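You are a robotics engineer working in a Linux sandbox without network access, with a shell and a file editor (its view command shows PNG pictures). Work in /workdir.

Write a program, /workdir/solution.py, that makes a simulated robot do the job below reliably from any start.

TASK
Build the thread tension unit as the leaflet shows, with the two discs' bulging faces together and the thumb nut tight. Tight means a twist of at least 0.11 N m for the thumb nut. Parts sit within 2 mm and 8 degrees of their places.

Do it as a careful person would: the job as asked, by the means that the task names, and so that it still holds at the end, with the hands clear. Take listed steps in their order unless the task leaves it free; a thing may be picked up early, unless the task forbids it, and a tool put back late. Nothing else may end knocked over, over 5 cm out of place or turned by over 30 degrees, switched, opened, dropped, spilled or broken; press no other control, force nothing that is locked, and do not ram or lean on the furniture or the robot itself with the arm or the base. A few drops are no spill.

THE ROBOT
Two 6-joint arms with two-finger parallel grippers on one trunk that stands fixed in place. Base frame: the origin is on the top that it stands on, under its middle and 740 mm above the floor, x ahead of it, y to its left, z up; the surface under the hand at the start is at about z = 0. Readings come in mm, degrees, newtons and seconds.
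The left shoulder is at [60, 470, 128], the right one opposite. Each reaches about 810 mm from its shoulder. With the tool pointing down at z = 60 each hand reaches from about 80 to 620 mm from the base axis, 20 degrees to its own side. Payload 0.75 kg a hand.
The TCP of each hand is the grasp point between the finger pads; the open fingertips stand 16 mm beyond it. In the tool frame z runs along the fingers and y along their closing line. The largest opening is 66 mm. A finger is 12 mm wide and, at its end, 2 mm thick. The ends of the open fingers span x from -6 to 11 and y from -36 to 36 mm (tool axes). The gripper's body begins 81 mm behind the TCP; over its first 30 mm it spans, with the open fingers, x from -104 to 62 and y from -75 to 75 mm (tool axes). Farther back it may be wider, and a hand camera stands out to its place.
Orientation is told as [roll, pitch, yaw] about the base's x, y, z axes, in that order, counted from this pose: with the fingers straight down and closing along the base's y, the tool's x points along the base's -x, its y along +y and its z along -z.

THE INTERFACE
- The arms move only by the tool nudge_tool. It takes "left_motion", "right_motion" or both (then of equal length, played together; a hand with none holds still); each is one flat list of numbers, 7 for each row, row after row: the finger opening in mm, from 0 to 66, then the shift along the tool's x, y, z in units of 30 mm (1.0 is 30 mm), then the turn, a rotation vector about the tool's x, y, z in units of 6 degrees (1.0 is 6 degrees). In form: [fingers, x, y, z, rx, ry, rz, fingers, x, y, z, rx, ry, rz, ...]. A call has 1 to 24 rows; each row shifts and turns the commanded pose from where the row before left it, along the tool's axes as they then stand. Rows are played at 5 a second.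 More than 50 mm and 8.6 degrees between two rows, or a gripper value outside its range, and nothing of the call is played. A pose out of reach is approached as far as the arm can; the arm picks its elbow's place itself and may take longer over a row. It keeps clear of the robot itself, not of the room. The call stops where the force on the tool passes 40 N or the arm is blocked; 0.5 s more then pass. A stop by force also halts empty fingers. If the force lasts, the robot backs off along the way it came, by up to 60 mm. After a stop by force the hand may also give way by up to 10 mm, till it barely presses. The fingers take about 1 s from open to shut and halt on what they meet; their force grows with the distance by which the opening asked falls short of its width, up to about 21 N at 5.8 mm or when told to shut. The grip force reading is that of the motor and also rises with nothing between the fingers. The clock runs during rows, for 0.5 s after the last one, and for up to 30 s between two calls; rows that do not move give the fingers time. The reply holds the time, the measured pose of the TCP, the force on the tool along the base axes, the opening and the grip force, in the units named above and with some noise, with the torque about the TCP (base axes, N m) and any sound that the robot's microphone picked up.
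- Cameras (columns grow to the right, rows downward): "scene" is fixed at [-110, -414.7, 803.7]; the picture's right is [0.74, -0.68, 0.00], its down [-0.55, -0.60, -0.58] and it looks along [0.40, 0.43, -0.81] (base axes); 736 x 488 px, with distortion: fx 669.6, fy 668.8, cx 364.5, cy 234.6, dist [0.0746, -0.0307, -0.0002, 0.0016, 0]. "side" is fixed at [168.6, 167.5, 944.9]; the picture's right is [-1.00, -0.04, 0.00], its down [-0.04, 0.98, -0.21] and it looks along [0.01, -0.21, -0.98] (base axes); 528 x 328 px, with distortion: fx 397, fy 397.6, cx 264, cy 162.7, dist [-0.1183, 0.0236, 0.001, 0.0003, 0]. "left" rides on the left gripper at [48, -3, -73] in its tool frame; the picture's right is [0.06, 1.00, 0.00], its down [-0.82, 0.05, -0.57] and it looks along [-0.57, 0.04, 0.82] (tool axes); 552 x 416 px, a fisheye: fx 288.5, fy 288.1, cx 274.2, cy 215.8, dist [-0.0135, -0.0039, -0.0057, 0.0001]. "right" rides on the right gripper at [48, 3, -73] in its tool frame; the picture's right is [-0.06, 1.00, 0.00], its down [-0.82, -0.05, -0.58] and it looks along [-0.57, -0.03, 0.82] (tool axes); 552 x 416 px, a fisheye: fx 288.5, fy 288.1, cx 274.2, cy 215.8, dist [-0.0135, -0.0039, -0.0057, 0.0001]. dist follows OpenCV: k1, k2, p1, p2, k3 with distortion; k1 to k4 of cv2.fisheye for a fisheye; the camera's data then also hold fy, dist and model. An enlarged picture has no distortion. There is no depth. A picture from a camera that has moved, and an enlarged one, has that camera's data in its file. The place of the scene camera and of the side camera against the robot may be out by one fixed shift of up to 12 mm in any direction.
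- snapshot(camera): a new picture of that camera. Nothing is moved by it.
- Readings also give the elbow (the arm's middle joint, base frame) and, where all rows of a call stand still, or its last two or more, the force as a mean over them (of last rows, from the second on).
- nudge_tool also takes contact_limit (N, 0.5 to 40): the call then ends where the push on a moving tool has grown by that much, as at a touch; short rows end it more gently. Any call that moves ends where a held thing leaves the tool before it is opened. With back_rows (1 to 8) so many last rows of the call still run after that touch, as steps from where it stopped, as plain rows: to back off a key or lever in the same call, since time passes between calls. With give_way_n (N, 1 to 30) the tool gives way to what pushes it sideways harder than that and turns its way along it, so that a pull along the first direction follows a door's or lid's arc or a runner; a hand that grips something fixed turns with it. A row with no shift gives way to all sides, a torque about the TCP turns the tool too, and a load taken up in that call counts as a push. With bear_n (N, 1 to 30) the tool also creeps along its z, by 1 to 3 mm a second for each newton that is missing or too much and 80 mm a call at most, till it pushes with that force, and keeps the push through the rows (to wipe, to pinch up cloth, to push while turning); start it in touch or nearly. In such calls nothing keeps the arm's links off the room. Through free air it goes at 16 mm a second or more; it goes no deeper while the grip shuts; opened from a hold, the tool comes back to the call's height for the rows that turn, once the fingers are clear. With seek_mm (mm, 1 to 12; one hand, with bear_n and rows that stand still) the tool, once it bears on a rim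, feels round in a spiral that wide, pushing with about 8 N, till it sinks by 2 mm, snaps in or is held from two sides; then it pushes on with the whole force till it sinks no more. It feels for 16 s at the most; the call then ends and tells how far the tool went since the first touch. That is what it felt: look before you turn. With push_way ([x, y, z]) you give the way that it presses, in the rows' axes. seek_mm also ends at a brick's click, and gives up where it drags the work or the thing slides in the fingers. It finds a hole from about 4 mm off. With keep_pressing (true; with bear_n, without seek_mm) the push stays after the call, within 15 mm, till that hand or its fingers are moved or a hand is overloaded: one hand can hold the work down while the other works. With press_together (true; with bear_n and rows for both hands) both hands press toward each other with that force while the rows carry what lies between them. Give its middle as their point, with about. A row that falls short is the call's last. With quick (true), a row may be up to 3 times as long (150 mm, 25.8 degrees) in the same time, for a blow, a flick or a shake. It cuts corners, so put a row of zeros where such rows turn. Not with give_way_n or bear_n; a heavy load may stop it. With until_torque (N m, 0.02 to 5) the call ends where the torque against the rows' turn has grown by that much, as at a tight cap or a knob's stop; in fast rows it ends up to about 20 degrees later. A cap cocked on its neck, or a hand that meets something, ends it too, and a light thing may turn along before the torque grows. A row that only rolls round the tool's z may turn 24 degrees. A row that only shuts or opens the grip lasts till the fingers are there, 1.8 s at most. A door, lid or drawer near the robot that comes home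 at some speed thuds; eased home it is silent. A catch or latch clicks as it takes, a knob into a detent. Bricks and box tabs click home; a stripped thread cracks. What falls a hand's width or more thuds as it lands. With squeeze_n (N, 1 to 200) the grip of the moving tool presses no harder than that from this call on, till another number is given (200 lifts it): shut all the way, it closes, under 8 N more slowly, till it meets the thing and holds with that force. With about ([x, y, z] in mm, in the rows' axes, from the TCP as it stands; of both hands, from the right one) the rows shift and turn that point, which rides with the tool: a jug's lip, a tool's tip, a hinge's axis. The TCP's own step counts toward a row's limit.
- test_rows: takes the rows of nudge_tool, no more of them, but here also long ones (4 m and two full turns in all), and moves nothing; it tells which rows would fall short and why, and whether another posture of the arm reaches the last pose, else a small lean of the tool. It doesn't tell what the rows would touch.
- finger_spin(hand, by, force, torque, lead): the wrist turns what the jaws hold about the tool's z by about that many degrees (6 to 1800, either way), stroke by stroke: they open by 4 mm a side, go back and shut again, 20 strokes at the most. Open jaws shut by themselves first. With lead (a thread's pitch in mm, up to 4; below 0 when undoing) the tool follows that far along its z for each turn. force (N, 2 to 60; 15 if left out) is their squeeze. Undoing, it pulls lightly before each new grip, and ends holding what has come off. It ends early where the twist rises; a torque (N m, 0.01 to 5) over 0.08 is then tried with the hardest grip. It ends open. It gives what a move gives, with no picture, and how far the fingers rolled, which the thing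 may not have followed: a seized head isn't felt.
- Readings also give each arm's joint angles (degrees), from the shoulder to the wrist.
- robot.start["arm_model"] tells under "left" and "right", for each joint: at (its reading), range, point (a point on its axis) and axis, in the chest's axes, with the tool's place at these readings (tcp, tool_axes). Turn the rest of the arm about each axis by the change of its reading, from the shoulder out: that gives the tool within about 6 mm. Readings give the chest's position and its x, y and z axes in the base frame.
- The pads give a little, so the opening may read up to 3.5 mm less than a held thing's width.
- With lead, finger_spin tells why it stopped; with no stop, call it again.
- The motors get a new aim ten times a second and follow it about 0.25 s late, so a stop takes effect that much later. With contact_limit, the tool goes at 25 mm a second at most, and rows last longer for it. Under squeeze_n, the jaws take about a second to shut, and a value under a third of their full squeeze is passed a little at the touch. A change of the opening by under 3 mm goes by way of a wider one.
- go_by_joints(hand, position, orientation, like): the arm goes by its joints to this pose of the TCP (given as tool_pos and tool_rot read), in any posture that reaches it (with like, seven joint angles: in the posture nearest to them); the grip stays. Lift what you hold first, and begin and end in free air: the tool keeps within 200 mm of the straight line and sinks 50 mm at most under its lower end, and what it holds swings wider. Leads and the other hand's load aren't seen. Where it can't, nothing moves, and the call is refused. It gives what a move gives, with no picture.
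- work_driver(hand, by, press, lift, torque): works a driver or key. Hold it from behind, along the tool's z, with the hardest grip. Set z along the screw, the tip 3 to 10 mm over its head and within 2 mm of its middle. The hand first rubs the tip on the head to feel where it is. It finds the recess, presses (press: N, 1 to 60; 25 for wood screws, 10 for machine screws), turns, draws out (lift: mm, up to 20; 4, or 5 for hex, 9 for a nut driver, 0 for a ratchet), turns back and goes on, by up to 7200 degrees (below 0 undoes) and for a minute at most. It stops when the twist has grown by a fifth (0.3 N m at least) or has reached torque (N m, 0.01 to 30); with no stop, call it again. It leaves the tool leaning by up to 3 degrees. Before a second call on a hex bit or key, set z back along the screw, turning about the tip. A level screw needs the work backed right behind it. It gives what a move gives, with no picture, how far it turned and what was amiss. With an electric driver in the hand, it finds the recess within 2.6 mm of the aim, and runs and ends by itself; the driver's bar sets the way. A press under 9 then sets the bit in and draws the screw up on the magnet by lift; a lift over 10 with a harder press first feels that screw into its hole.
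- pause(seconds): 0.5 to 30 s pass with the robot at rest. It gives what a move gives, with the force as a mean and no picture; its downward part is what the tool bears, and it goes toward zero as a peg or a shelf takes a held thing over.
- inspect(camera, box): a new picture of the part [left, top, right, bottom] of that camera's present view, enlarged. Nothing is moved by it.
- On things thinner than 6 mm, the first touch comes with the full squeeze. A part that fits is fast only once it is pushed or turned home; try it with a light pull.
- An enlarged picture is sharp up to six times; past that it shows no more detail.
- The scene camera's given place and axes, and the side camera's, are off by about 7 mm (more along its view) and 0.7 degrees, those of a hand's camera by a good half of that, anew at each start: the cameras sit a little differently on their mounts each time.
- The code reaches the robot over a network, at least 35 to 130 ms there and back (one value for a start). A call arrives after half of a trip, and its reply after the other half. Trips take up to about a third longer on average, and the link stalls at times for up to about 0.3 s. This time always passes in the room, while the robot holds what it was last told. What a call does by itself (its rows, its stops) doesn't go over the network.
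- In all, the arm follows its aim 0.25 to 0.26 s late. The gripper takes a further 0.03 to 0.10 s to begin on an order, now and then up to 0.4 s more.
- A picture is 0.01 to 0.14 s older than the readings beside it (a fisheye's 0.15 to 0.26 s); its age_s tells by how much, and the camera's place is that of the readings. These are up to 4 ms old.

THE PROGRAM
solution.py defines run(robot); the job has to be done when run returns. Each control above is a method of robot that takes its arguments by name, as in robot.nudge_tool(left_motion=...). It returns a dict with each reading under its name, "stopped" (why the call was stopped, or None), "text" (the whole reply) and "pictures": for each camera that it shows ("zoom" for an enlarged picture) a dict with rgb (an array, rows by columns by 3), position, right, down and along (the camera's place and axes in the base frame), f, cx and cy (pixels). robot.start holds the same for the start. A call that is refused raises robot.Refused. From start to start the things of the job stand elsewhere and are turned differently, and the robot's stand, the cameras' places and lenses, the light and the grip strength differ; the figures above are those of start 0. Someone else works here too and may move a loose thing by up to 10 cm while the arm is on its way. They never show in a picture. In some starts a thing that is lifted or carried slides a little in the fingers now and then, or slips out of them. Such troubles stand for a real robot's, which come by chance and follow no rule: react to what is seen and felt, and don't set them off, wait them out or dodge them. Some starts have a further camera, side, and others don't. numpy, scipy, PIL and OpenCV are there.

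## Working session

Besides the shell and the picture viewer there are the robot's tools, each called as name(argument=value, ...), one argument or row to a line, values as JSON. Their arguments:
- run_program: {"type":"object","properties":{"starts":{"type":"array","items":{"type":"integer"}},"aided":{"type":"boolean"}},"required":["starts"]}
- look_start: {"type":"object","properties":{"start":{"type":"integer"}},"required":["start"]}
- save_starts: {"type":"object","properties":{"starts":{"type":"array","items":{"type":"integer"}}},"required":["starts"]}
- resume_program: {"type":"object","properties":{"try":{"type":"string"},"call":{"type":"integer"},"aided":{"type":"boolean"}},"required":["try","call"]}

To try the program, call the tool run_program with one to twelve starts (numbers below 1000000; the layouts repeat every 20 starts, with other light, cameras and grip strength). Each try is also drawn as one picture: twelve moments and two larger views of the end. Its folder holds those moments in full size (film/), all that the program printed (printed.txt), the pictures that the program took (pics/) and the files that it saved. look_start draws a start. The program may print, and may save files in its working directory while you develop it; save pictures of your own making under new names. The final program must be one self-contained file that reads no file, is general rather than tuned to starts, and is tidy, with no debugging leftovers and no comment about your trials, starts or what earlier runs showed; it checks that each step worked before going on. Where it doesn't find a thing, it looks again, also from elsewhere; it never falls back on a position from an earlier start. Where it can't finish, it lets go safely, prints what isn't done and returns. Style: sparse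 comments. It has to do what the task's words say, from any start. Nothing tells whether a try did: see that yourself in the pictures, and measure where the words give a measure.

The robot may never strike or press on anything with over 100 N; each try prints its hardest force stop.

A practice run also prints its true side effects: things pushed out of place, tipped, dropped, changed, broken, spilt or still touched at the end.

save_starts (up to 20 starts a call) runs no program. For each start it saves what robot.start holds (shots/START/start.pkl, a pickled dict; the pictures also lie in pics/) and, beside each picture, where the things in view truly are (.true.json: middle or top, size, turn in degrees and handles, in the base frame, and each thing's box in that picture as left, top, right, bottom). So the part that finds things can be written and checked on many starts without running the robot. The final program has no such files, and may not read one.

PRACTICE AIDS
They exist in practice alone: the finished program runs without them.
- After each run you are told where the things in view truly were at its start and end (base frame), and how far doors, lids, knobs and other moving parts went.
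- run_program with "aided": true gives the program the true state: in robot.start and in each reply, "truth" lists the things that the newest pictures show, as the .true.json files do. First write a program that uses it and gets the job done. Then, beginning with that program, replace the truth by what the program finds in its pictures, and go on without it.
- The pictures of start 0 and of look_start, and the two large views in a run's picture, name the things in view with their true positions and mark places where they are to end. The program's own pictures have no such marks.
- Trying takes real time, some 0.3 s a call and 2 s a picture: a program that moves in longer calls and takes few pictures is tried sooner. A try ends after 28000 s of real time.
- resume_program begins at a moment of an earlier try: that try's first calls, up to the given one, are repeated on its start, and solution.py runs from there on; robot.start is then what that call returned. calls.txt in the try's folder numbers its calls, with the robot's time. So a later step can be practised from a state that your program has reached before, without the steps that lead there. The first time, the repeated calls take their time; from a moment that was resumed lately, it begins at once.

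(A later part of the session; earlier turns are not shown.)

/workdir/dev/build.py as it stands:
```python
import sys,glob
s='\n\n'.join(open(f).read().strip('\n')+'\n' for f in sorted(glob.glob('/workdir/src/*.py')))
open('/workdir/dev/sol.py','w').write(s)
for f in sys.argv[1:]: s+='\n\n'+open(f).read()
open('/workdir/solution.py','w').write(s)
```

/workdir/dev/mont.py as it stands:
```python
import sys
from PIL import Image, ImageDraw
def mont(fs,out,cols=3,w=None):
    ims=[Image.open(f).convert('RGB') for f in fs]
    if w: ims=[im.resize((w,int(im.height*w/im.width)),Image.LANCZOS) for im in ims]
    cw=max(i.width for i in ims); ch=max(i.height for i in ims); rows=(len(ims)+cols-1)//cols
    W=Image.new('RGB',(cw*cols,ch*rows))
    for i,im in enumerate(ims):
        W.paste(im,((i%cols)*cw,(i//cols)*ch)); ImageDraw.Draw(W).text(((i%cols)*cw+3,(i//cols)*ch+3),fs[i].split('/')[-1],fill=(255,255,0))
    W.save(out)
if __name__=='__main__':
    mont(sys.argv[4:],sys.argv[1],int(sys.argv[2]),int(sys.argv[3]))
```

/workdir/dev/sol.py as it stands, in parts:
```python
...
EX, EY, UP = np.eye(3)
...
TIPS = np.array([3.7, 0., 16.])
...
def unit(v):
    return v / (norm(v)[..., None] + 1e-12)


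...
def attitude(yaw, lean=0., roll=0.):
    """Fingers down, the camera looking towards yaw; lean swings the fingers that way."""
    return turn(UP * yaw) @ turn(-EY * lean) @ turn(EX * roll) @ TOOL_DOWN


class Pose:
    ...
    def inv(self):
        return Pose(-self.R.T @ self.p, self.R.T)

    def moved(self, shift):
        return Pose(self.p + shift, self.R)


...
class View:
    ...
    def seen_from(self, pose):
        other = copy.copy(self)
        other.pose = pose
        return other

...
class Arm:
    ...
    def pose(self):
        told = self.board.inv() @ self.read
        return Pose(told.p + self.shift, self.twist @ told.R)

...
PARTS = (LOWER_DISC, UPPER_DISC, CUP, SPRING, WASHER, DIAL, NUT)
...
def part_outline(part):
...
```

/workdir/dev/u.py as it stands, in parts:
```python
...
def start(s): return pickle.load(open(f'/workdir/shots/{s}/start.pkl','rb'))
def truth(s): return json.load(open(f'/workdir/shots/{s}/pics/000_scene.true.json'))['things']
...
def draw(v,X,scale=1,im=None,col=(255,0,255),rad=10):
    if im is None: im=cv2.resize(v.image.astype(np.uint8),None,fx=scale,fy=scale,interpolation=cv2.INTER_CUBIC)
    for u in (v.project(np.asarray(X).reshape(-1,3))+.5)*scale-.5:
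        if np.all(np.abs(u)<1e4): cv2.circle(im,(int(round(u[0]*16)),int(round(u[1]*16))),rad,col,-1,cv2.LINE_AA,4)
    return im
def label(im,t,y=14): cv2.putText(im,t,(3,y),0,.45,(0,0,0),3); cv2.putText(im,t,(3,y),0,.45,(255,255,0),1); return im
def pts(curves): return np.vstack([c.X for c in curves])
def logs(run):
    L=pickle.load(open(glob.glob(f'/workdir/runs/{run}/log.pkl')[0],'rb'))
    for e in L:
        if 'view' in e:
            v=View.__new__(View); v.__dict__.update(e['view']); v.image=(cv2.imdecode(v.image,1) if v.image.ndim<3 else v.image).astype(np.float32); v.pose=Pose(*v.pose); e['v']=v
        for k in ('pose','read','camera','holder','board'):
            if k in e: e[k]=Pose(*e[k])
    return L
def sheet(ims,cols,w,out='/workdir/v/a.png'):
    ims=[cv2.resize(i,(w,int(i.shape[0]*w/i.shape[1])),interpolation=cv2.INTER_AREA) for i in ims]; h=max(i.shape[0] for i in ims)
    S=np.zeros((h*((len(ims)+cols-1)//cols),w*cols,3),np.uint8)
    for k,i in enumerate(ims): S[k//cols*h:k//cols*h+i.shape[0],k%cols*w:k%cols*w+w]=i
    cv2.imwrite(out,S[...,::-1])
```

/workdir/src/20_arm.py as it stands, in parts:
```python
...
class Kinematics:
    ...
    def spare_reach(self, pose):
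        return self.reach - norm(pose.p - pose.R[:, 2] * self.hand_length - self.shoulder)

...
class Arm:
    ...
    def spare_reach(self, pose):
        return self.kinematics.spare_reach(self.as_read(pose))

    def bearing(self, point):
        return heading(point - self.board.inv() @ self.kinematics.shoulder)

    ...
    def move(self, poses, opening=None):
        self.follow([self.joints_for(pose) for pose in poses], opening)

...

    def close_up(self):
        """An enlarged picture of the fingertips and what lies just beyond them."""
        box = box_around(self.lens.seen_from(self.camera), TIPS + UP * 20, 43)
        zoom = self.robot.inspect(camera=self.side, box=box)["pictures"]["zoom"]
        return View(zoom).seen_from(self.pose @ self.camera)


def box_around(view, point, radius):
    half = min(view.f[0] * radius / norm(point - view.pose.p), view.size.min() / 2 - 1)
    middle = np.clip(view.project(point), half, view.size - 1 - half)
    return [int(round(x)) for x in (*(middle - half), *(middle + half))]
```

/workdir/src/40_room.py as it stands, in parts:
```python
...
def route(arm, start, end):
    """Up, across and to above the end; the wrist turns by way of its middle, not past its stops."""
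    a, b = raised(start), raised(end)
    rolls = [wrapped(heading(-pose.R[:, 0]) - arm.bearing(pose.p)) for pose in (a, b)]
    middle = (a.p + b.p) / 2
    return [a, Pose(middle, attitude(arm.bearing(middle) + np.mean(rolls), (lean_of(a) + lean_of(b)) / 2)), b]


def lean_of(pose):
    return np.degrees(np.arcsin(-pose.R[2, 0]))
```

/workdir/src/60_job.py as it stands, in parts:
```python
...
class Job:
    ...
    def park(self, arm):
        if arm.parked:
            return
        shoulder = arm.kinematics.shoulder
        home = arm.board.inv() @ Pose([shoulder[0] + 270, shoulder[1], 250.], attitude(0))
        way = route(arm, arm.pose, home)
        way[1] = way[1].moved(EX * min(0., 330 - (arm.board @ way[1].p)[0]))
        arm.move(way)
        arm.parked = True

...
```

View /workdir/v/a.png

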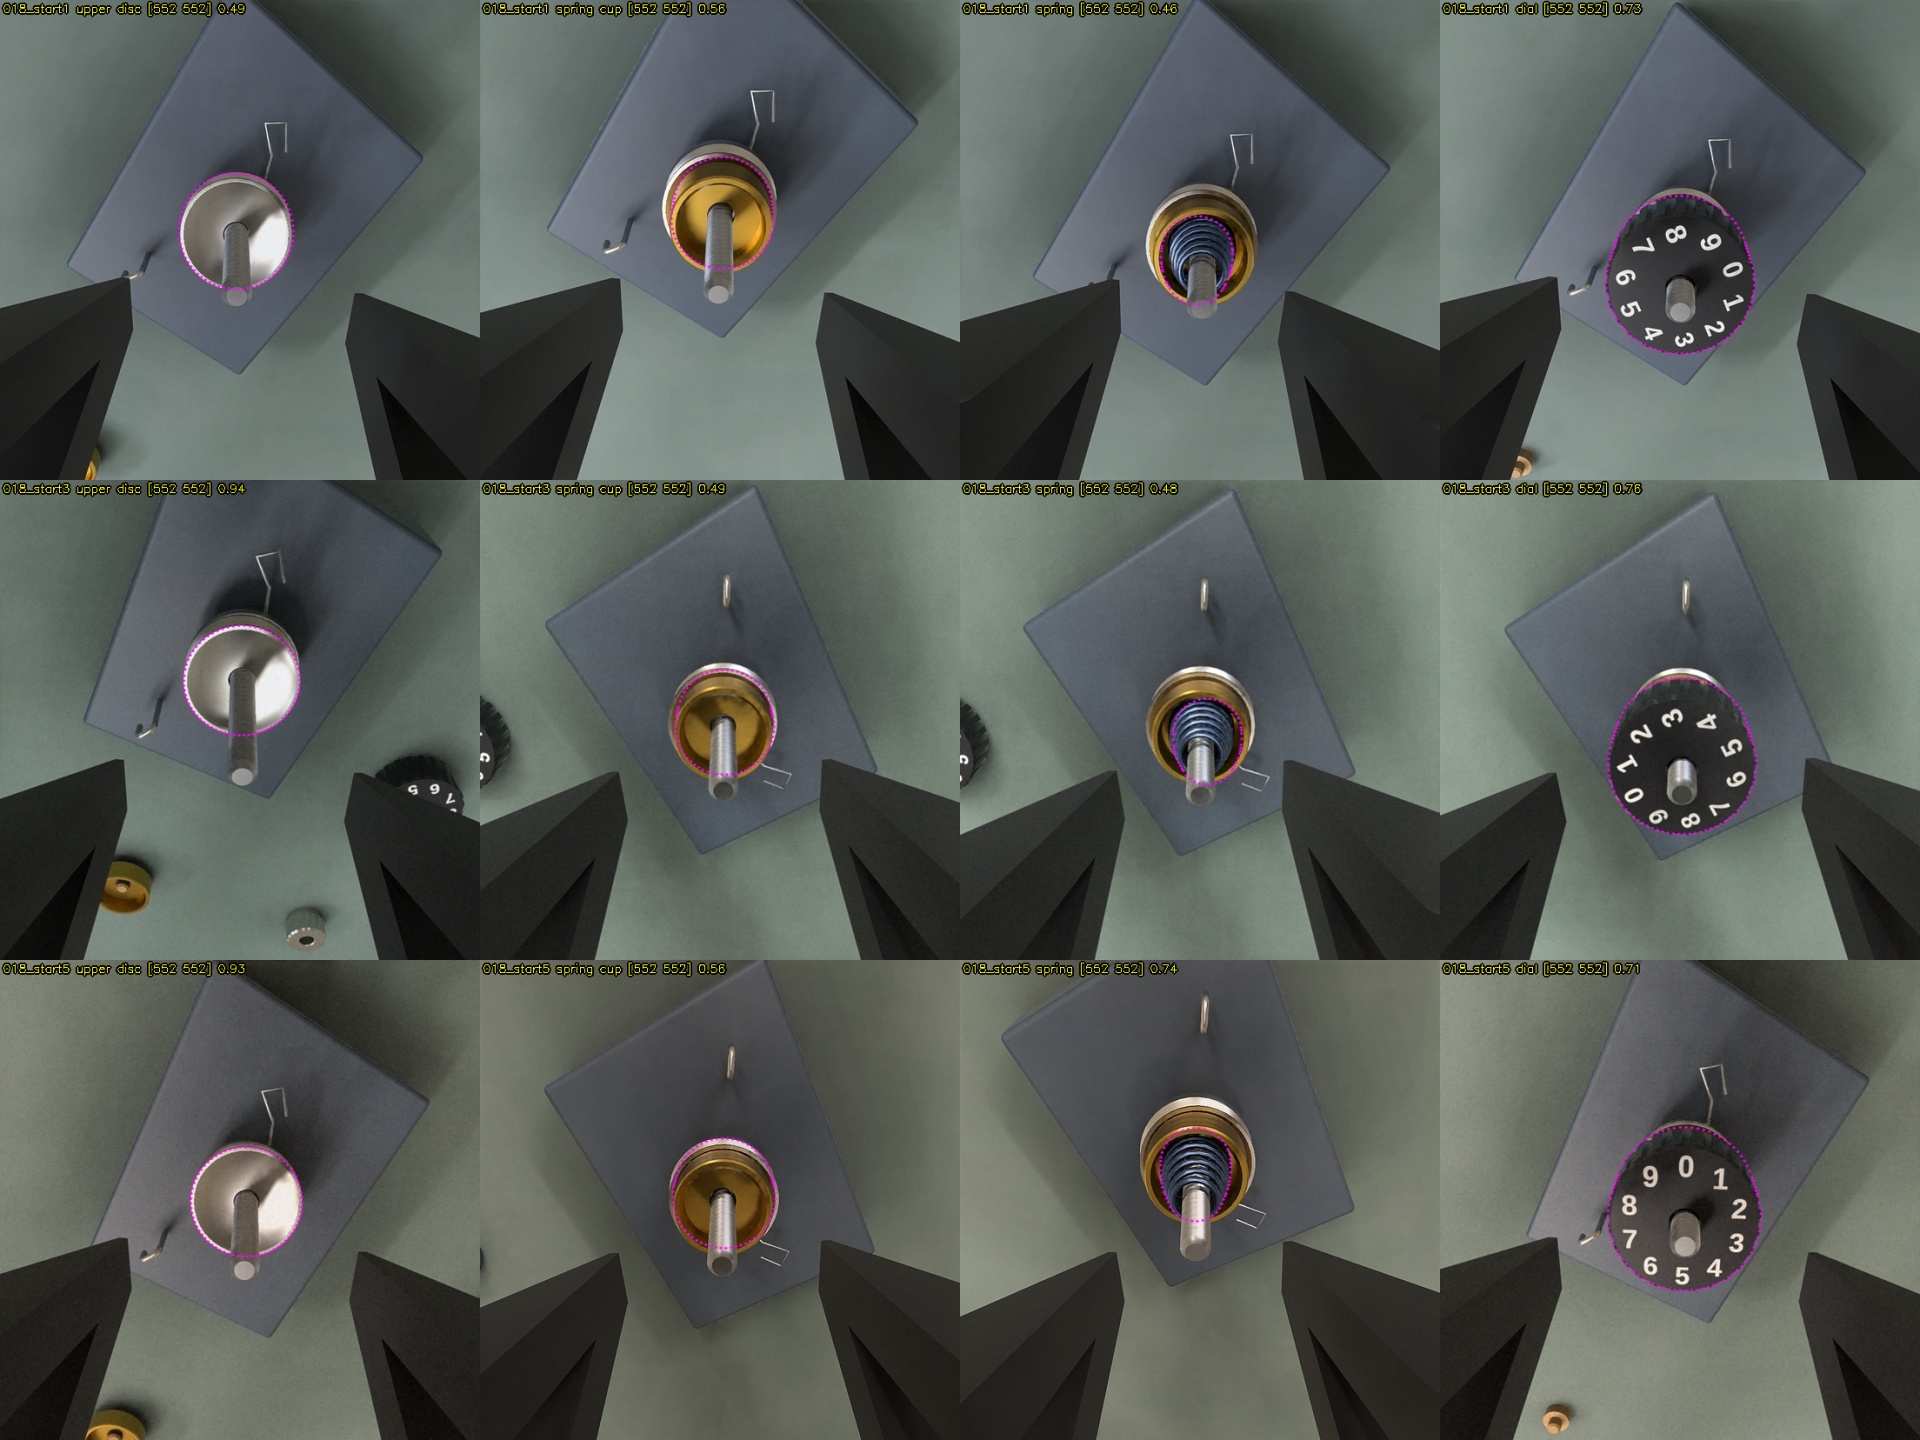

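View /workdir/start0/pics/000_scene.png

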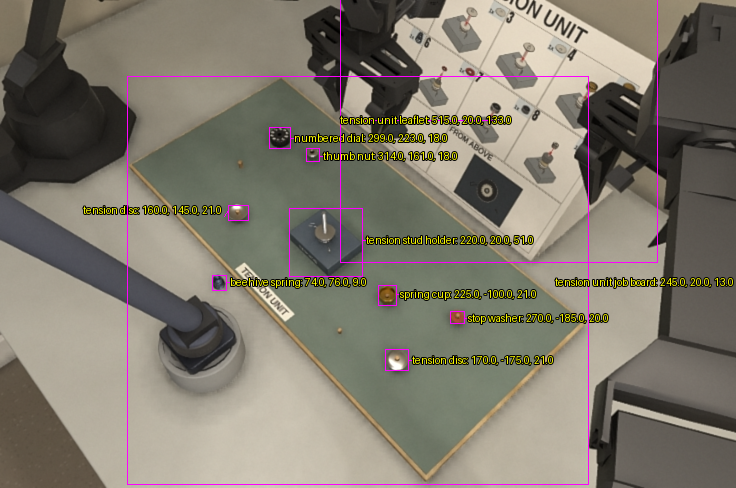

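```bash
cd /workdir && awk '/^thumb nut t/,0' runs/018_start1/printed.txt | cut -c1-150 | head -150
```

```text
thumb nut t 232.9 call 148 at [ 149. -203.   11.]
   plan right roll 45 lean 10 False room 20
    land [0.18 1.19 2.42]
    sight 0.18 n36 shift [-4.19 14.22  4.8 ] [ 3.22 -3.12  2.73] sd [1.31 1.5  1.48 0.48 0.49 0.24]
    fit#54 pick 0.52 at [ 143.2  -204.55   16.66] d [-5.32 -0.68  5.66] tilt 0.2
    land [1.34 0.56 2.15]
    land [1.24 0.36 0.35]
    slide miss [-1.5   0.22 -3.7 ] op 16.7
    land [-0.03 -0.78 -1.35]
    sight 0.00 n0 shift [-4.19 14.22  4.8 ] [ 3.22 -3.12  2.73] sd [1.5 1.5 1.5 0.5 0.5 0.5]
    slide miss [-0.31  0.63  6.25] op 16.7
    slide miss [-0.53 -1.89 -4.5 ] op 39.7
   plan left roll 60 lean -0 True room 23
    land [ 1.09  1.44 -0.26]
    sight 0.37 n59 shift [0.88 5.58 0.41] [-0.77  0.73 -2.9 ] sd [0.2  1.5  1.26 0.39 0.3  0.1 ]
    fit#57 pick 0.61 at [-80.35 -37.29   8.98] d [ 0.42  2.98 -2.02] tilt 0.1
    land [ 0.3   0.08 -0.17]
    slide miss [-0.78  1.11 -3.2 ] op 16.7
    land [-0.46 -0.74 -0.92]
    sight 0.41 n73 shift [0.79 5.7  1.3 ] [-0.34  0.55 -2.81] sd [1.1  1.32 0.46 0.13 0.29 0.16]
    fit#59 align 0.61 at [ -0.82  -0.47 103.8 ] d [-0.25  0.02 -0.15] tilt 0.2
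    holder True [0.69 0.81] 0.1 z 0.60 [-0.32  0.55 -2.81]
    land [ 1.3  -0.12  0.72]
    land [0.01 0.9  1.02]
    land [-0.41 -0.5  -0.08]
    fit#60 align 0.65 at [-0.5  -0.05 92.22] d [ 0.03  0.35 -0.5 ] tilt 0.5
    holder True [0.34 0.63] 0.2 z 0.55 [-0.3   0.56 -2.81]
    dip 7.2 tips [-0.35 -1.92 91.52]
    fit#61 screw_down 0.62 at [ 0.    2.08 83.58] d [0.   2.08 0.24] tilt 0.3
   nut [ 0.35  2.7  83.58] stiff False miss [-1.09 -2.23  4.37]
    land [ 0.44 -0.62  0.46]
    fit#62 screw_down 0.65 at [ 1.1   0.31 82.65] d [ 1.1   0.31 -0.24] tilt 0.2
   nut [ 1.45  3.02 82.65] stiff False miss [ 0.41 -0.29  3.6 ]
    fit#63 screw_down 0.62 at [ 0.01  0.49 82.19] d [0.01 0.49 0.24] tilt 0.1
   nut [ 1.47  3.51 82.19] stiff False miss [-0.16 -0.11  2.96]
    land [0.94 0.26 1.86]
    land [-0.65  0.58 -0.14]
    fit#64 screw_down 0.58 at [ 2.26  1.85 81.5 ] d [2.26 1.85 0.02] tilt 0.3
   nut [ 3.73  5.36 81.5 ] stiff False miss [-1.33 -0.87  2.54]
    land [ 0.89 -1.33  2.64]
    land [-0.49 -0.11  0.74]
    fit#65 screw_down 0.62 at [ 0.87  0.98 80.78] d [ 0.87  0.98 -0.02] tilt 0.1
   nut [ 4.6   6.34 80.78] stiff False miss [0.16 0.01 3.56]
    fit#66 screw_down 0.65 at [-0.07  0.12 80.11] d [-0.07  0.12  0.03] tilt 0.1
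   nut [ 4.52  6.46 80.11] stiff False miss [-0.21  0.42  2.13]
    land [-0.37  0.34  1.73]
    land [ 0.82 -0.57 -0.67]
    fit#67 tighten 0.68 at [ 0.02  0.4  79.8 ] d [ 0.02  0.4  -0.31] tilt 0.0
   tighten [ 4.54  6.86 79.8 ] [np.float64(0.06), np.float64(-0.02), np.float64(0.04)] None
    land [ 0.5  -0.06 -0.56]
    fit#68 tighten 0.61 at [ 2.01  2.84 79.87] d [2.01 2.84 0.07] tilt 0.1
   tighten [ 6.55  9.71 79.87] [np.float64(0.02), np.float64(0.08), np.float64(0.07)] None
    land [0.04 0.87 0.47]
    fit#69 tighten 0.48 at [ 2.14  2.59 83.01] d [2.14 2.59 3.14] tilt 0.0
   tighten [ 8.7  12.3  83.01] [np.float64(0.06), np.float64(0.09), np.float64(0.07)] None
    land [-0.77  0.96  1.54]
    land [-0.39 -0.55 -0.86]
    fit#70 tighten 0.68 at [ 1.02  2.06 79.24] d [ 1.02  2.06 -3.77] tilt 0.2
   tighten [ 9.72 14.36 79.24] [np.float64(0.05), np.float64(-0.01), np.float64(0.01)] None
    land [ 0.12  0.28 -0.4 ]
    fit#71 tighten 0.65 at [-0.08  0.37 79.22] d [-0.08  0.37 -0.02] tilt 0.1
   tighten [ 9.64 14.73 79.22] [np.float64(0.04), np.float64(0.03), np.float64(0.01)] None
    land [0.71 1.01 0.12]
    land [ 0.71  1.41 -1.28]
    land [ 0.65 -2.69  1.52]
    land [ 0.    0.72 -0.38]
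    fit#72 tighten 0.59 at [ 0.24  0.38 80.63] d [0.24 0.38 1.41] tilt 0.3
   tighten [ 9.88 15.11 80.63] [np.float64(0.04), np.float64(0.07), np.float64(0.05)] None
    land [0.35 0.53 0.61]
    fit#73 tighten 0.57 at [-0.4   0.38 80.54] d [-0.4   0.38 -0.09] tilt 0.2
   tighten [ 9.48 15.49 80.54] [np.float64(0.04), np.float64(0.05), np.float64(0.04)] None
    land [-0.46  0.78 -0.39]
    fit#74 tighten 0.57 at [-0.37  1.17 80.26] d [-0.37  1.17 -0.28] tilt 0.2
   tighten [ 9.11 16.67 80.26] [np.float64(0.07), np.float64(0.03), np.float64(0.04)] None
    land [ 0.32  0.9  -0.61]
    fit#75 tighten 0.54 at [ 0.06  0.43 80.07] d [ 0.06  0.43 -0.18] tilt 0.1
   tighten [ 9.17 17.1  80.07] [np.float64(0.05), np.float64(0.05), np.float64(0.07)] None
    land [ 0.45  0.38 -0.43]
    fit#76 tighten 0.54 at [-1.    0.48 79.78] d [-1.    0.48 -0.29] tilt 0.3
   tighten [ 8.17 17.58 79.78] [np.float64(0.1), np.float64(0.18), np.float64(0.27)] None
    slide miss [-1.47  1.62 -1.98] op 29.4
thumb nut tightened with 0.12 N m






























                                                                                                                                                      
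done 7 pics 77 real 855
```

```bash
cd /workdir && cat > dev/t15.py <<'E'
from u import *
ims=[]
for run in ('018_start1','018_start3'):
    L=logs(run)
    E=[e for e in L if e['kind']=='near' and e['part']=='thumb nut']
    for e in [E[i] for i in np.linspace(0,len(E)-1,6).astype(int)]:
        f=e['fits'][0]; v=e['v']; part=[p for p in PARTS if p.name==f['name']][0]
        P=Pose(*f['pose']); c=part_outline(part)(P.inv()@v.pose.p,v)
        ims.append(label(draw(v,P@pts(c),rad=10),f"{run} {e['step']} {f['share']:.2f} z{P.p[2]:.1f}"))
sheet(ims,4,480)
E
cd dev && python3 t15.py
```

```text
(no output)
```

View /workdir/v/a.png

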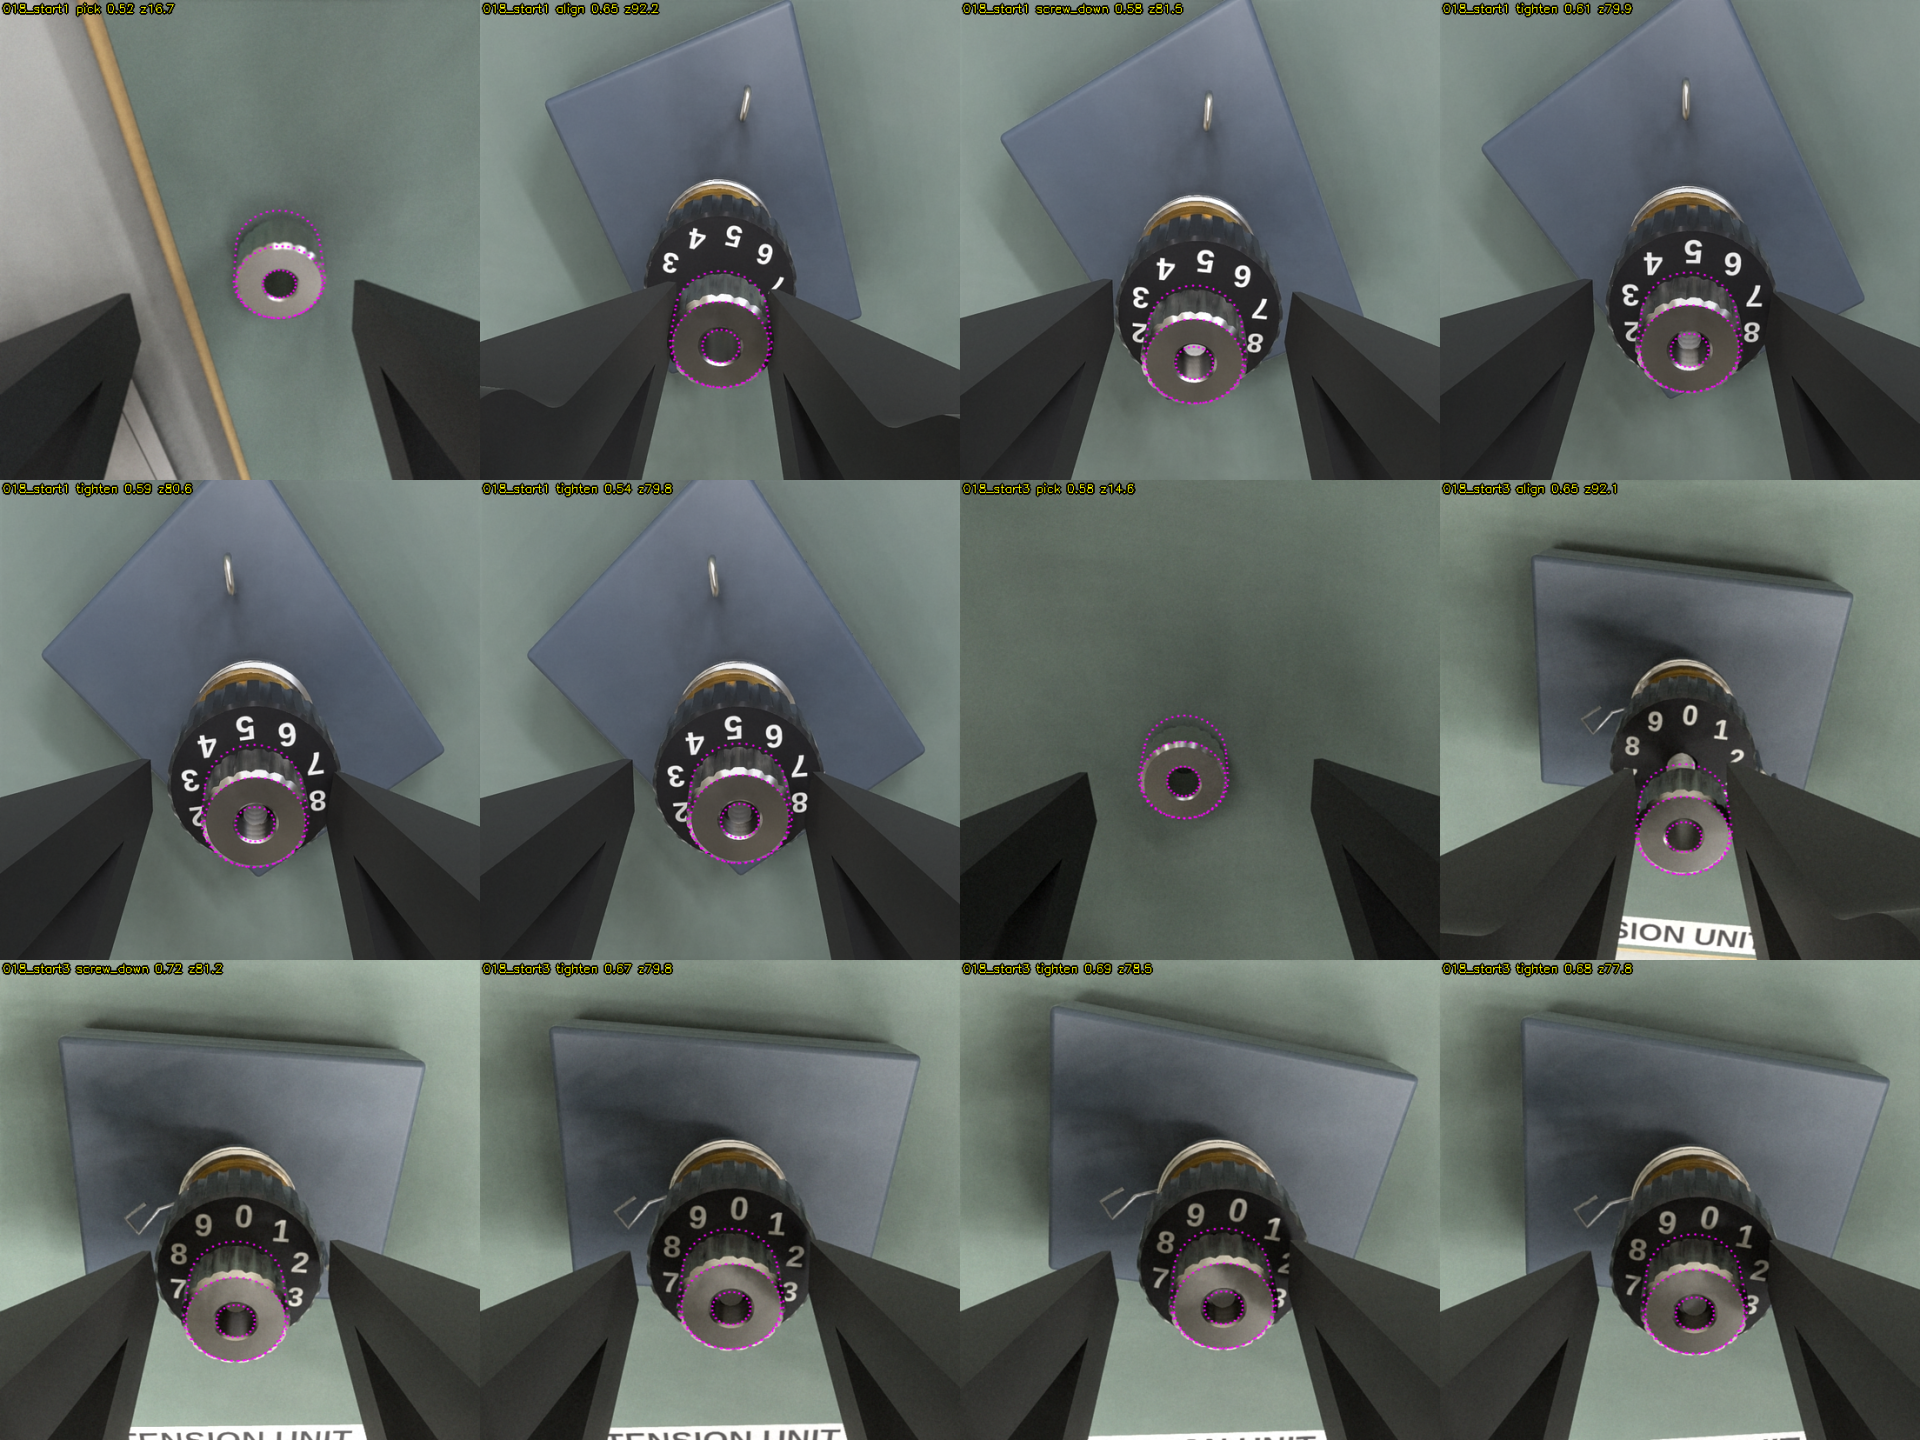

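```bash
cd /workdir && cat > dev/t15.py <<'E'
from u import *
for t in truth(0): print(t)
for run in ('018_start1','018_start3'):
    L=logs(run)
    for e in L:
        if e['kind']=='near' and e['part']=='thumb nut' and e['step'] in('align','screw_down','tighten'):
            T={t['name']:t for t in e['truth']}
            print(run,e['step'],[(T[n]['centre'],T[n]['yaw'],T[n].get('tilt')) for n in ('tension stud holder','thumb nut') if n in T])
s=start(12); print({k:s[k] for k in s if 'tool' in k or 'joint' in k}); print(s['arm_model']['left']['range'])
E
cd dev && python3 t15.py; tail -12 ../runs/018_start12/printed.txt | cut -c1-160
```

```text
{'name': 'tension disc', 'centre': [170.0, -175.0, 21.0], 'size': [28.0, 28.0, 3.0], 'yaw': -90.0, 'tilt': 0, 'foot_top_z': [19.0, 22.0], 'box': [385, 349, 408, 370]}
{'name': 'tension disc', 'centre': [160.0, 145.0, 21.0], 'size': [28.0, 28.0, 3.0], 'yaw': -90.0, 'tilt': 180, 'foot_top_z': [19.0, 22.0], 'box': [228, 205, 248, 220]}
{'name': 'spring cup', 'centre': [225.0, -100.0, 21.0], 'size': [24.0, 24.0, 9.0], 'yaw': -90.0, 'tilt': 0, 'foot_top_z': [16.0, 25.0], 'box': [378, 285, 396, 305]}
{'name': 'beehive spring', 'centre': [74.0, 76.0, 9.0], 'size': [17.0, 17.0, 18.0], 'yaw': -148.0, 'tilt': 0, 'foot_top_z': [0.0, 18.0], 'box': [212, 275, 226, 290]}
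{'name': 'stop washer', 'centre': [270.0, -185.0, 20.0], 'size': [18.0, 18.0, 2.0], 'yaw': -90.0, 'tilt': 0, 'foot_top_z': [19.0, 21.0], 'box': [450, 311, 464, 323]}
{'name': 'numbered dial', 'centre': [299.0, 223.0, 18.0], 'size': [32.0, 32.0, 14.0], 'yaw': 26.0, 'tilt': 0, 'foot_top_z': [11.0, 25.0], 'box': [269, 127, 290, 148]}
{'name': 'thumb nut', 'centre': [314.0, 161.0, 18.0], 'size': [18.0, 18.0, 13.0], 'yaw': 36.0, 'tilt': 0, 'foot_top_z': [11.0, 24.0], 'box': [306, 148, 319, 161]}
{'name': 'tension stud holder', 'centre': [220.0, 20.0, 51.0], 'size': [84.0, 64.0, 79.0], 'yaw': -90.0, 'tilt': 0, 'foot_top_z': [11.0, 90.0], 'box': [289, 208, 362, 276]}
{'name': 'tension unit job board', 'centre': [245.0, 20.0, 13.0], 'size': [640.0, 300.0, 26.0], 'yaw': -90.0, 'tilt': 0, 'foot_top_z': [0.0, 26.0], 'box': [127, 76, 588, 484]}
{'name': 'tension unit leaflet', 'centre': [515.0, 20.0, 133.0], 'size': [420.0, 193.0, 265.0], 'yaw': -90.0, 'tilt': 0, 'foot_top_z': [0.0, 265.0], 'box': [340, -24, 657, 262]}
018_start1 align [([320.0, 70.0, 51.0], -90.0, 0), ([318.0, 69.0, 111.0], 137.0, 0)]
018_start1 align [([320.0, 70.0, 51.0], -90.0, 0), ([319.0, 69.0, 101.0], 137.0, 0)]
018_start1 screw_down [([319.0, 71.0, 51.0], -91.0, 0), ([319.0, 71.0, 92.0], -117.0, 0)]
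018_start1 screw_down [([320.0, 72.0, 51.0], -91.0, 0), ([320.0, 72.0, 91.0], -5.0, 0)]
018_start1 screw_down [([320.0, 72.0, 51.0], -91.0, 0), ([320.0, 72.0, 90.0], 107.0, 0)]
018_start1 screw_down [([322.0, 74.0, 51.0], -88.0, 0), ([322.0, 74.0, 90.0], -139.0, 0)]
018_start1 screw_down [([323.0, 75.0, 51.0], -86.0, 0), ([323.0, 75.0, 89.0], -26.0, 0)]
018_start1 screw_down [([323.0, 75.0, 51.0], -86.0, 0), ([323.0, 75.0, 88.0], 85.0, 0)]
018_start1 tighten [([323.0, 75.0, 51.0], -86.0, 0), ([323.0, 75.0, 88.0], 14.0, 0)]
018_start1 tighten [([325.0, 78.0, 51.0], -82.0, 0), ([325.0, 78.0, 88.0], -58.0, 0)]
018_start1 tighten [([328.0, 83.0, 51.0], -76.0, 0), ([328.0, 83.0, 88.0], -128.0, 0)]
018_start1 tighten [([328.0, 83.0, 51.0], -76.0, 0), ([328.0, 83.0, 87.0], 160.0, 0)]
018_start1 tighten [([328.0, 83.0, 51.0], -76.0, 0), ([328.0, 83.0, 87.0], 89.0, 0)]
018_start1 tighten [([328.0, 85.0, 51.0], -75.0, 0), ([328.0, 85.0, 87.0], 18.0, 0)]
018_start1 tighten [([328.0, 85.0, 51.0], -75.0, 0), ([328.0, 85.0, 87.0], -53.0, 0)]
018_start1 tighten [([328.0, 86.0, 51.0], -75.0, 0), ([328.0, 86.0, 87.0], -124.0, 0)]
018_start1 tighten [([328.0, 86.0, 51.0], -75.0, 0), ([328.0, 86.0, 86.0], 164.0, 0)]
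018_start1 tighten [([326.0, 87.0, 51.0], -76.0, 0), ([326.0, 87.0, 86.0], 118.0, 0)]
018_start3 align [([270.0, -30.0, 51.0], -90.0, 0), ([268.0, -31.0, 105.0], 91.0, 1)]
018_start3 align [([270.0, -30.0, 51.0], -90.0, 0), ([267.0, -31.0, 98.0], 91.0, 1)]
018_start3 align [([270.0, -30.0, 51.0], -90.0, 0), ([268.0, -31.0, 98.0], 90.0, 1)]
018_start3 align [([270.0, -30.0, 51.0], -90.0, 0), ([268.0, -31.0, 98.0], 90.0, 1)]
018_start3 screw_down [([270.0, -30.0, 51.0], -90.0, 0), ([270.0, -30.0, 92.0], -161.0, 0)]
018_start3 screw_down [([270.0, -30.0, 51.0], -90.0, 0), ([270.0, -30.0, 91.0], -50.0, 0)]
018_start3 screw_down [([271.0, -31.0, 51.0], -91.0, 0), ([271.0, -31.0, 90.0], 61.0, 0)]
018_start3 screw_down [([273.0, -33.0, 51.0], -94.0, 0), ([273.0, -33.0, 90.0], 173.0, 0)]
018_start3 screw_down [([273.0, -33.0, 51.0], -94.0, 0), ([273.0, -33.0, 89.0], -76.0, 0)]
018_start3 screw_down [([273.0, -33.0, 51.0], -94.0, 0), ([273.0, -33.0, 88.0], 36.0, 0)]
018_start3 tighten [([273.0, -33.0, 51.0], -94.0, 0), ([273.0, -33.0, 88.0], -36.0, 0)]
018_start3 tighten [([273.0, -34.0, 51.0], -95.0, 0), ([273.0, -34.0, 88.0], -107.0, 0)]
018_start3 tighten [([273.0, -34.0, 51.0], -95.0, 0), ([273.0, -34.0, 88.0], -178.0, 0)]
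018_start3 tighten [([274.0, -36.0, 51.0], -97.0, 0), ([274.0, -36.0, 87.0], 110.0, 0)]
018_start3 tighten [([274.0, -36.0, 51.0], -98.0, 0), ([274.0, -36.0, 87.0], 38.0, 0)]
018_start3 tighten [([277.0, -40.0, 51.0], -101.0, 0), ([277.0, -40.0, 87.0], -35.0, 0)]
018_start3 tighten [([277.0, -40.0, 51.0], -102.0, 0), ([277.0, -40.0, 87.0], -105.0, 0)]
018_start3 tighten [([276.0, -40.0, 51.0], -102.0, 0), ([276.0, -40.0, 87.0], -177.0, 0)]
018_start3 tighten [([277.0, -41.0, 51.0], -102.0, 0), ([277.0, -41.0, 86.0], 112.0, 0)]
018_start3 tighten [([277.0, -41.0, 51.0], -103.0, 0), ([277.0, -41.0, 86.0], 40.0, 0)]
{'left_tool_pos': [288.0, -1.0, 226.6], 'left_tool_rot': [0.9, 0.5, -0.2], 'left_joint angles': [64.1, 47.0, 0.0, 15.9, 0.1, 118.1, 63.9], 'right_tool_pos': [295.0, -296.6, 306.8], 'right_tool_rot': [-0.5, 0.5, 0.2], 'right_joint angles': [36.5, -10.7, 0.0, 86.7, -0.1, 104.7, 36.3]}
[[-175.0, 175.0], [-104.0, 70.0], [0.0, 0.0], [2.0, 178.0], [-175.0, 175.0], [-105.0, 126.0], [-175.0, 175.0]]
  File "solution.py", line 711, in park
    arm.move(way)
    ~~~~~~~~^^^^^
  File "solution.py", line 507, in move
    self.follow([self.joints_for(pose) for pose in poses], opening)
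                 ~~~~~~~~~~~~~~~^^^^^^
  File "solution.py", line 457, in joints_for
    return self.kinematics.solve(self.as_read(pose))
           ~~~~~~~~~~~~~~~~~~~~~^^^^^^^^^^^^^^^^^^^^
  File "solution.py", line 403, in solve
    raise Trouble("a pose is out of reach")
<run_path>.Trouble: a pose is out of reach
```

```bash
cd /workdir && python3 dev/mont.py v/b.png 5 400 $(for i in $(seq 0 19); do echo shots/$i/pics/000_scene.png; done)
```

```text
(no output)
```

View /workdir/v/b.png

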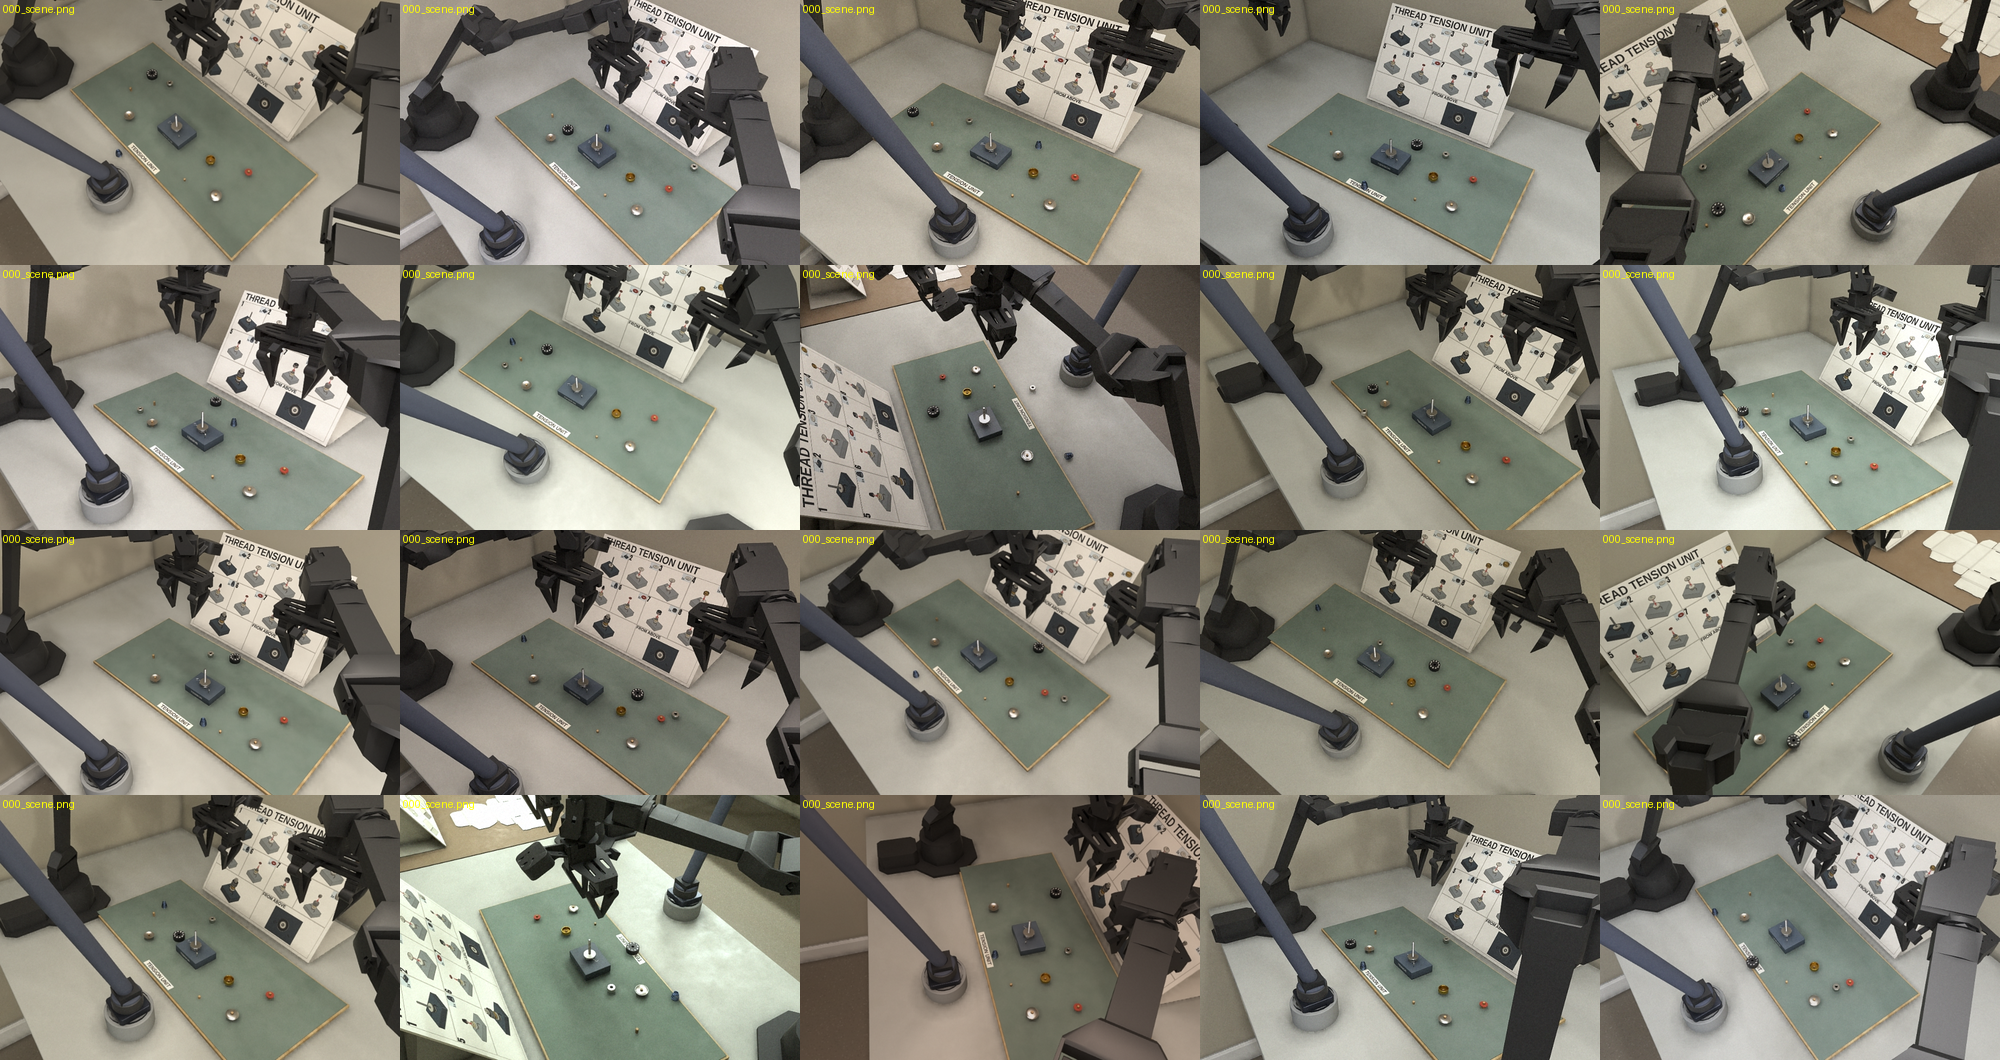

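```bash
cd /workdir && python3 - <<'E'
s=open('src/20_arm.py').read()
s=s.replace('''    def bearing(self, point):''','''    def within_reach(self, pose):
        """The pose, drawn towards the shoulder as far as need be."""
        inward = unit(self.board.inv() @ self.kinematics.shoulder - pose.p) * (1, 1, 0)
        for k in range(0, 200, 5):
            if self.spare_reach(pose.moved(inward * k)) > 4:
                return pose.moved(inward * k)
        return pose

    def bearing(self, point):''')
s=s.replace('''    def close_up(self):
        """An enlarged picture of the fingertips and what lies just beyond them."""
        box = box_around(self.lens.seen_from(self.camera), TIPS + UP * 20, 43)
        zoom = self.robot.inspect(camera=self.side, box=box)["pictures"]["zoom"]
        return View(zoom).seen_from(self.pose @ self.camera)
''','''    def close_up(self):
        """An enlarged picture of the fingertips and what lies just beyond them."""
        box = box_around(self.lens.seen_from(self.camera), TIPS + UP * 20, 43)
        zoom = self.robot.inspect(camera=self.side, box=box)["pictures"]["zoom"]
        return View(zoom).seen_from(self.pose @ self.camera)
''')
open('src/20_arm.py','w').write(s)
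s=open('src/40_room.py').read()
s=s.replace('''    return [a, Pose(middle, attitude(arm.bearing(middle) + np.mean(rolls), (lean_of(a) + lean_of(b)) / 2)), b]''','''    middle = Pose(middle, attitude(arm.bearing(middle) + np.mean(rolls), (lean_of(a) + lean_of(b)) / 2))
    return [arm.within_reach(pose) for pose in (a, middle, b)]''')
open('src/40_room.py','w').write(s)
s=open('src/60_job.py').read()
s=s.replace('''        way = route(arm, arm.pose, home)
        way[1] = way[1].moved(EX * min(0., 330 - (arm.board @ way[1].p)[0]))
        arm.move(way)
''','''        arm.move(route(arm, arm.pose, home))
''')
open('src/60_job.py','w').write(s)
E
grep -n "def close_up" -A8 src/20_arm.py | head -3
cat > dev/t15.py <<'E'
from u import *
P={}
for s in range(20):
    T=truth(s); b=np.array([t for t in start(s).get('truth',T) if 'job board' in t['name']][0]['centre'])*(1,1,0)-(25,0,0)
    TT={}
    for f in glob.glob(f'/workdir/shots/{s}/pics/*.true.json'):
        for t in json.load(open(f))['things']: TT[t['name']]=t
    print(s,b[:2],[( (np.array(TT[n]['centre'])-b)[:2].astype(int).tolist(),TT[n]['foot_top_z'][0],TT[n]['tilt']) if n in TT else None for n in ('beehive spring','numbered dial','thumb nut')])
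L=logs('018_start1')
for e in L[:7]: print(e['kind'],e['v'].size,e['v'].f,e['v'].c,e['v'].lens,e['v'].pose.p,e['v'].pose.R[:,2])
E
cd dev; python3 build.py; python3 t15.py
```

```text
179:    def close_up(self):
180-        """An enlarged picture of the fingertips and what lies just beyond them."""
181-        box = box_around(self.lens.seen_from(self.camera), TIPS + UP * 20, 43)
0 [220.  20.] [([-146, 56], 0.0, 0), ([79, 203], 11.0, 0), ([94, 141], 11.0, 0)]
1 [320.  70.] [([84, 50], 11.0, 0), ([-4, 120], 11.0, 0), ([149, -203], 11.0, 0)]
2 [220.  70.] [([95, -81], 11.0, 0), ([6, 279], 11.0, 0), ([66, 123], 11.0, 0)]
3 [270. -30.] [([-106, 7], 11.0, 0), ([85, -28], 11.0, 0), ([91, -111], 11.0, 0)]
4 [270.  70.] [([-62, 17], 11.0, 0), ([10, 157], 11.0, 0), ([125, 109], 11.0, 0)]
5 [270.  20.] [([98, -12], 11.0, 0), ([133, 91], 11.0, 0), ([-49, 196], 11.0, 0)]
6 [220.  20.] [([35, 264], 11.0, 0), ([70, 162], 11.0, 0), ([-43, 219], 11.0, 0)]
7 [320.  70.] [([-158, 159], -6.0, 103), ([110, -94], 11.0, 0), ([-175, -70], 0.0, 0)]
8 [270.  20.] [([134, 1], 11.0, 0), ([-50, 201], 11.0, 0), ([-124, 130], 11.0, 0)]
9 [220.  70.] [([-140, 115], 0.0, 0), ([-116, 160], 11.0, 0), ([66, -99], 11.0, 0)]
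10 [320.  20.] [([-83, -69], 11.0, 0), ([149, 20], 11.0, 0), ([116, 83], 11.0, 0)]
11 [320.  70.] [([37, 282], 11.0, 0), ([77, -116], 11.0, 0), ([82, -224], 11.0, 0)]
12 [220.  70.] [([-161, 74], 0.0, 0), ([148, -87], 11.0, 0), ([72, -251], 11.0, 0)]
13 [220.  70.] [([52, 277], 11.0, 0), ([89, -139], 11.0, 0), ([60, 32], 11.0, 0)]
14 [320.  70.] [([-91, 1], 11.0, 0), ([-120, 74], 11.0, 0), ([106, -140], 11.0, 0)]
15 [220.  70.] [([47, 219], 11.0, 0), ([2, 77], 11.0, 0), ([115, 79], 11.0, 0)]
16 [320.  70.] [([-116, 169], 11.0, 0), ([-111, 9], 11.0, 0), ([-6, 90], 11.0, 0)]
17 [220.  70.] [([-92, -26], 11.0, 0), ([121, 137], 11.0, 0), ([83, -59], 11.0, 0)]
18 [270.  20.] [([-110, 65], 11.0, 0), ([-92, 178], 11.0, 0), ([149, 51], 11.0, 0)]
19 [270.  70.] [([-119, 192], 11.0, 0), ([-116, -19], 11.0, 0), ([14, -197], 11.0, 0)]
scene [736 488] [669.6 668.8] [364.5 234.6] radial [-109.9 -434.   737.7] [ 0.48  0.56 -0.68]
tile [736 486] [1246.8 1246.8] [671.5 433.3] None [-109.9 -434.   737.7] [ 0.48  0.56 -0.68]
tile [736 486] [1246.4 1246.4] [ 54.2 433.3] None [-109.9 -434.   737.7] [ 0.48  0.56 -0.68]
tile [736 486] [1244.1 1244.1] [670.9  19.6] None [-109.9 -434.   737.7] [ 0.48  0.56 -0.68]
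tile [736 486] [1243.7 1243.7] [54.9 19.6] None [-109.9 -434.   737.7] [ 0.48  0.56 -0.68]
side [528 328] [394.8 395.4] [264.  162.7] radial [ 95.4 115.2 973.7] [ 0.26 -0.11 -0.96]
near [552 552] [630.3 630.3] [271.9 452.9] None [ -45.83 -186.5   228.99] [ 0.34  0.46 -0.82]
```

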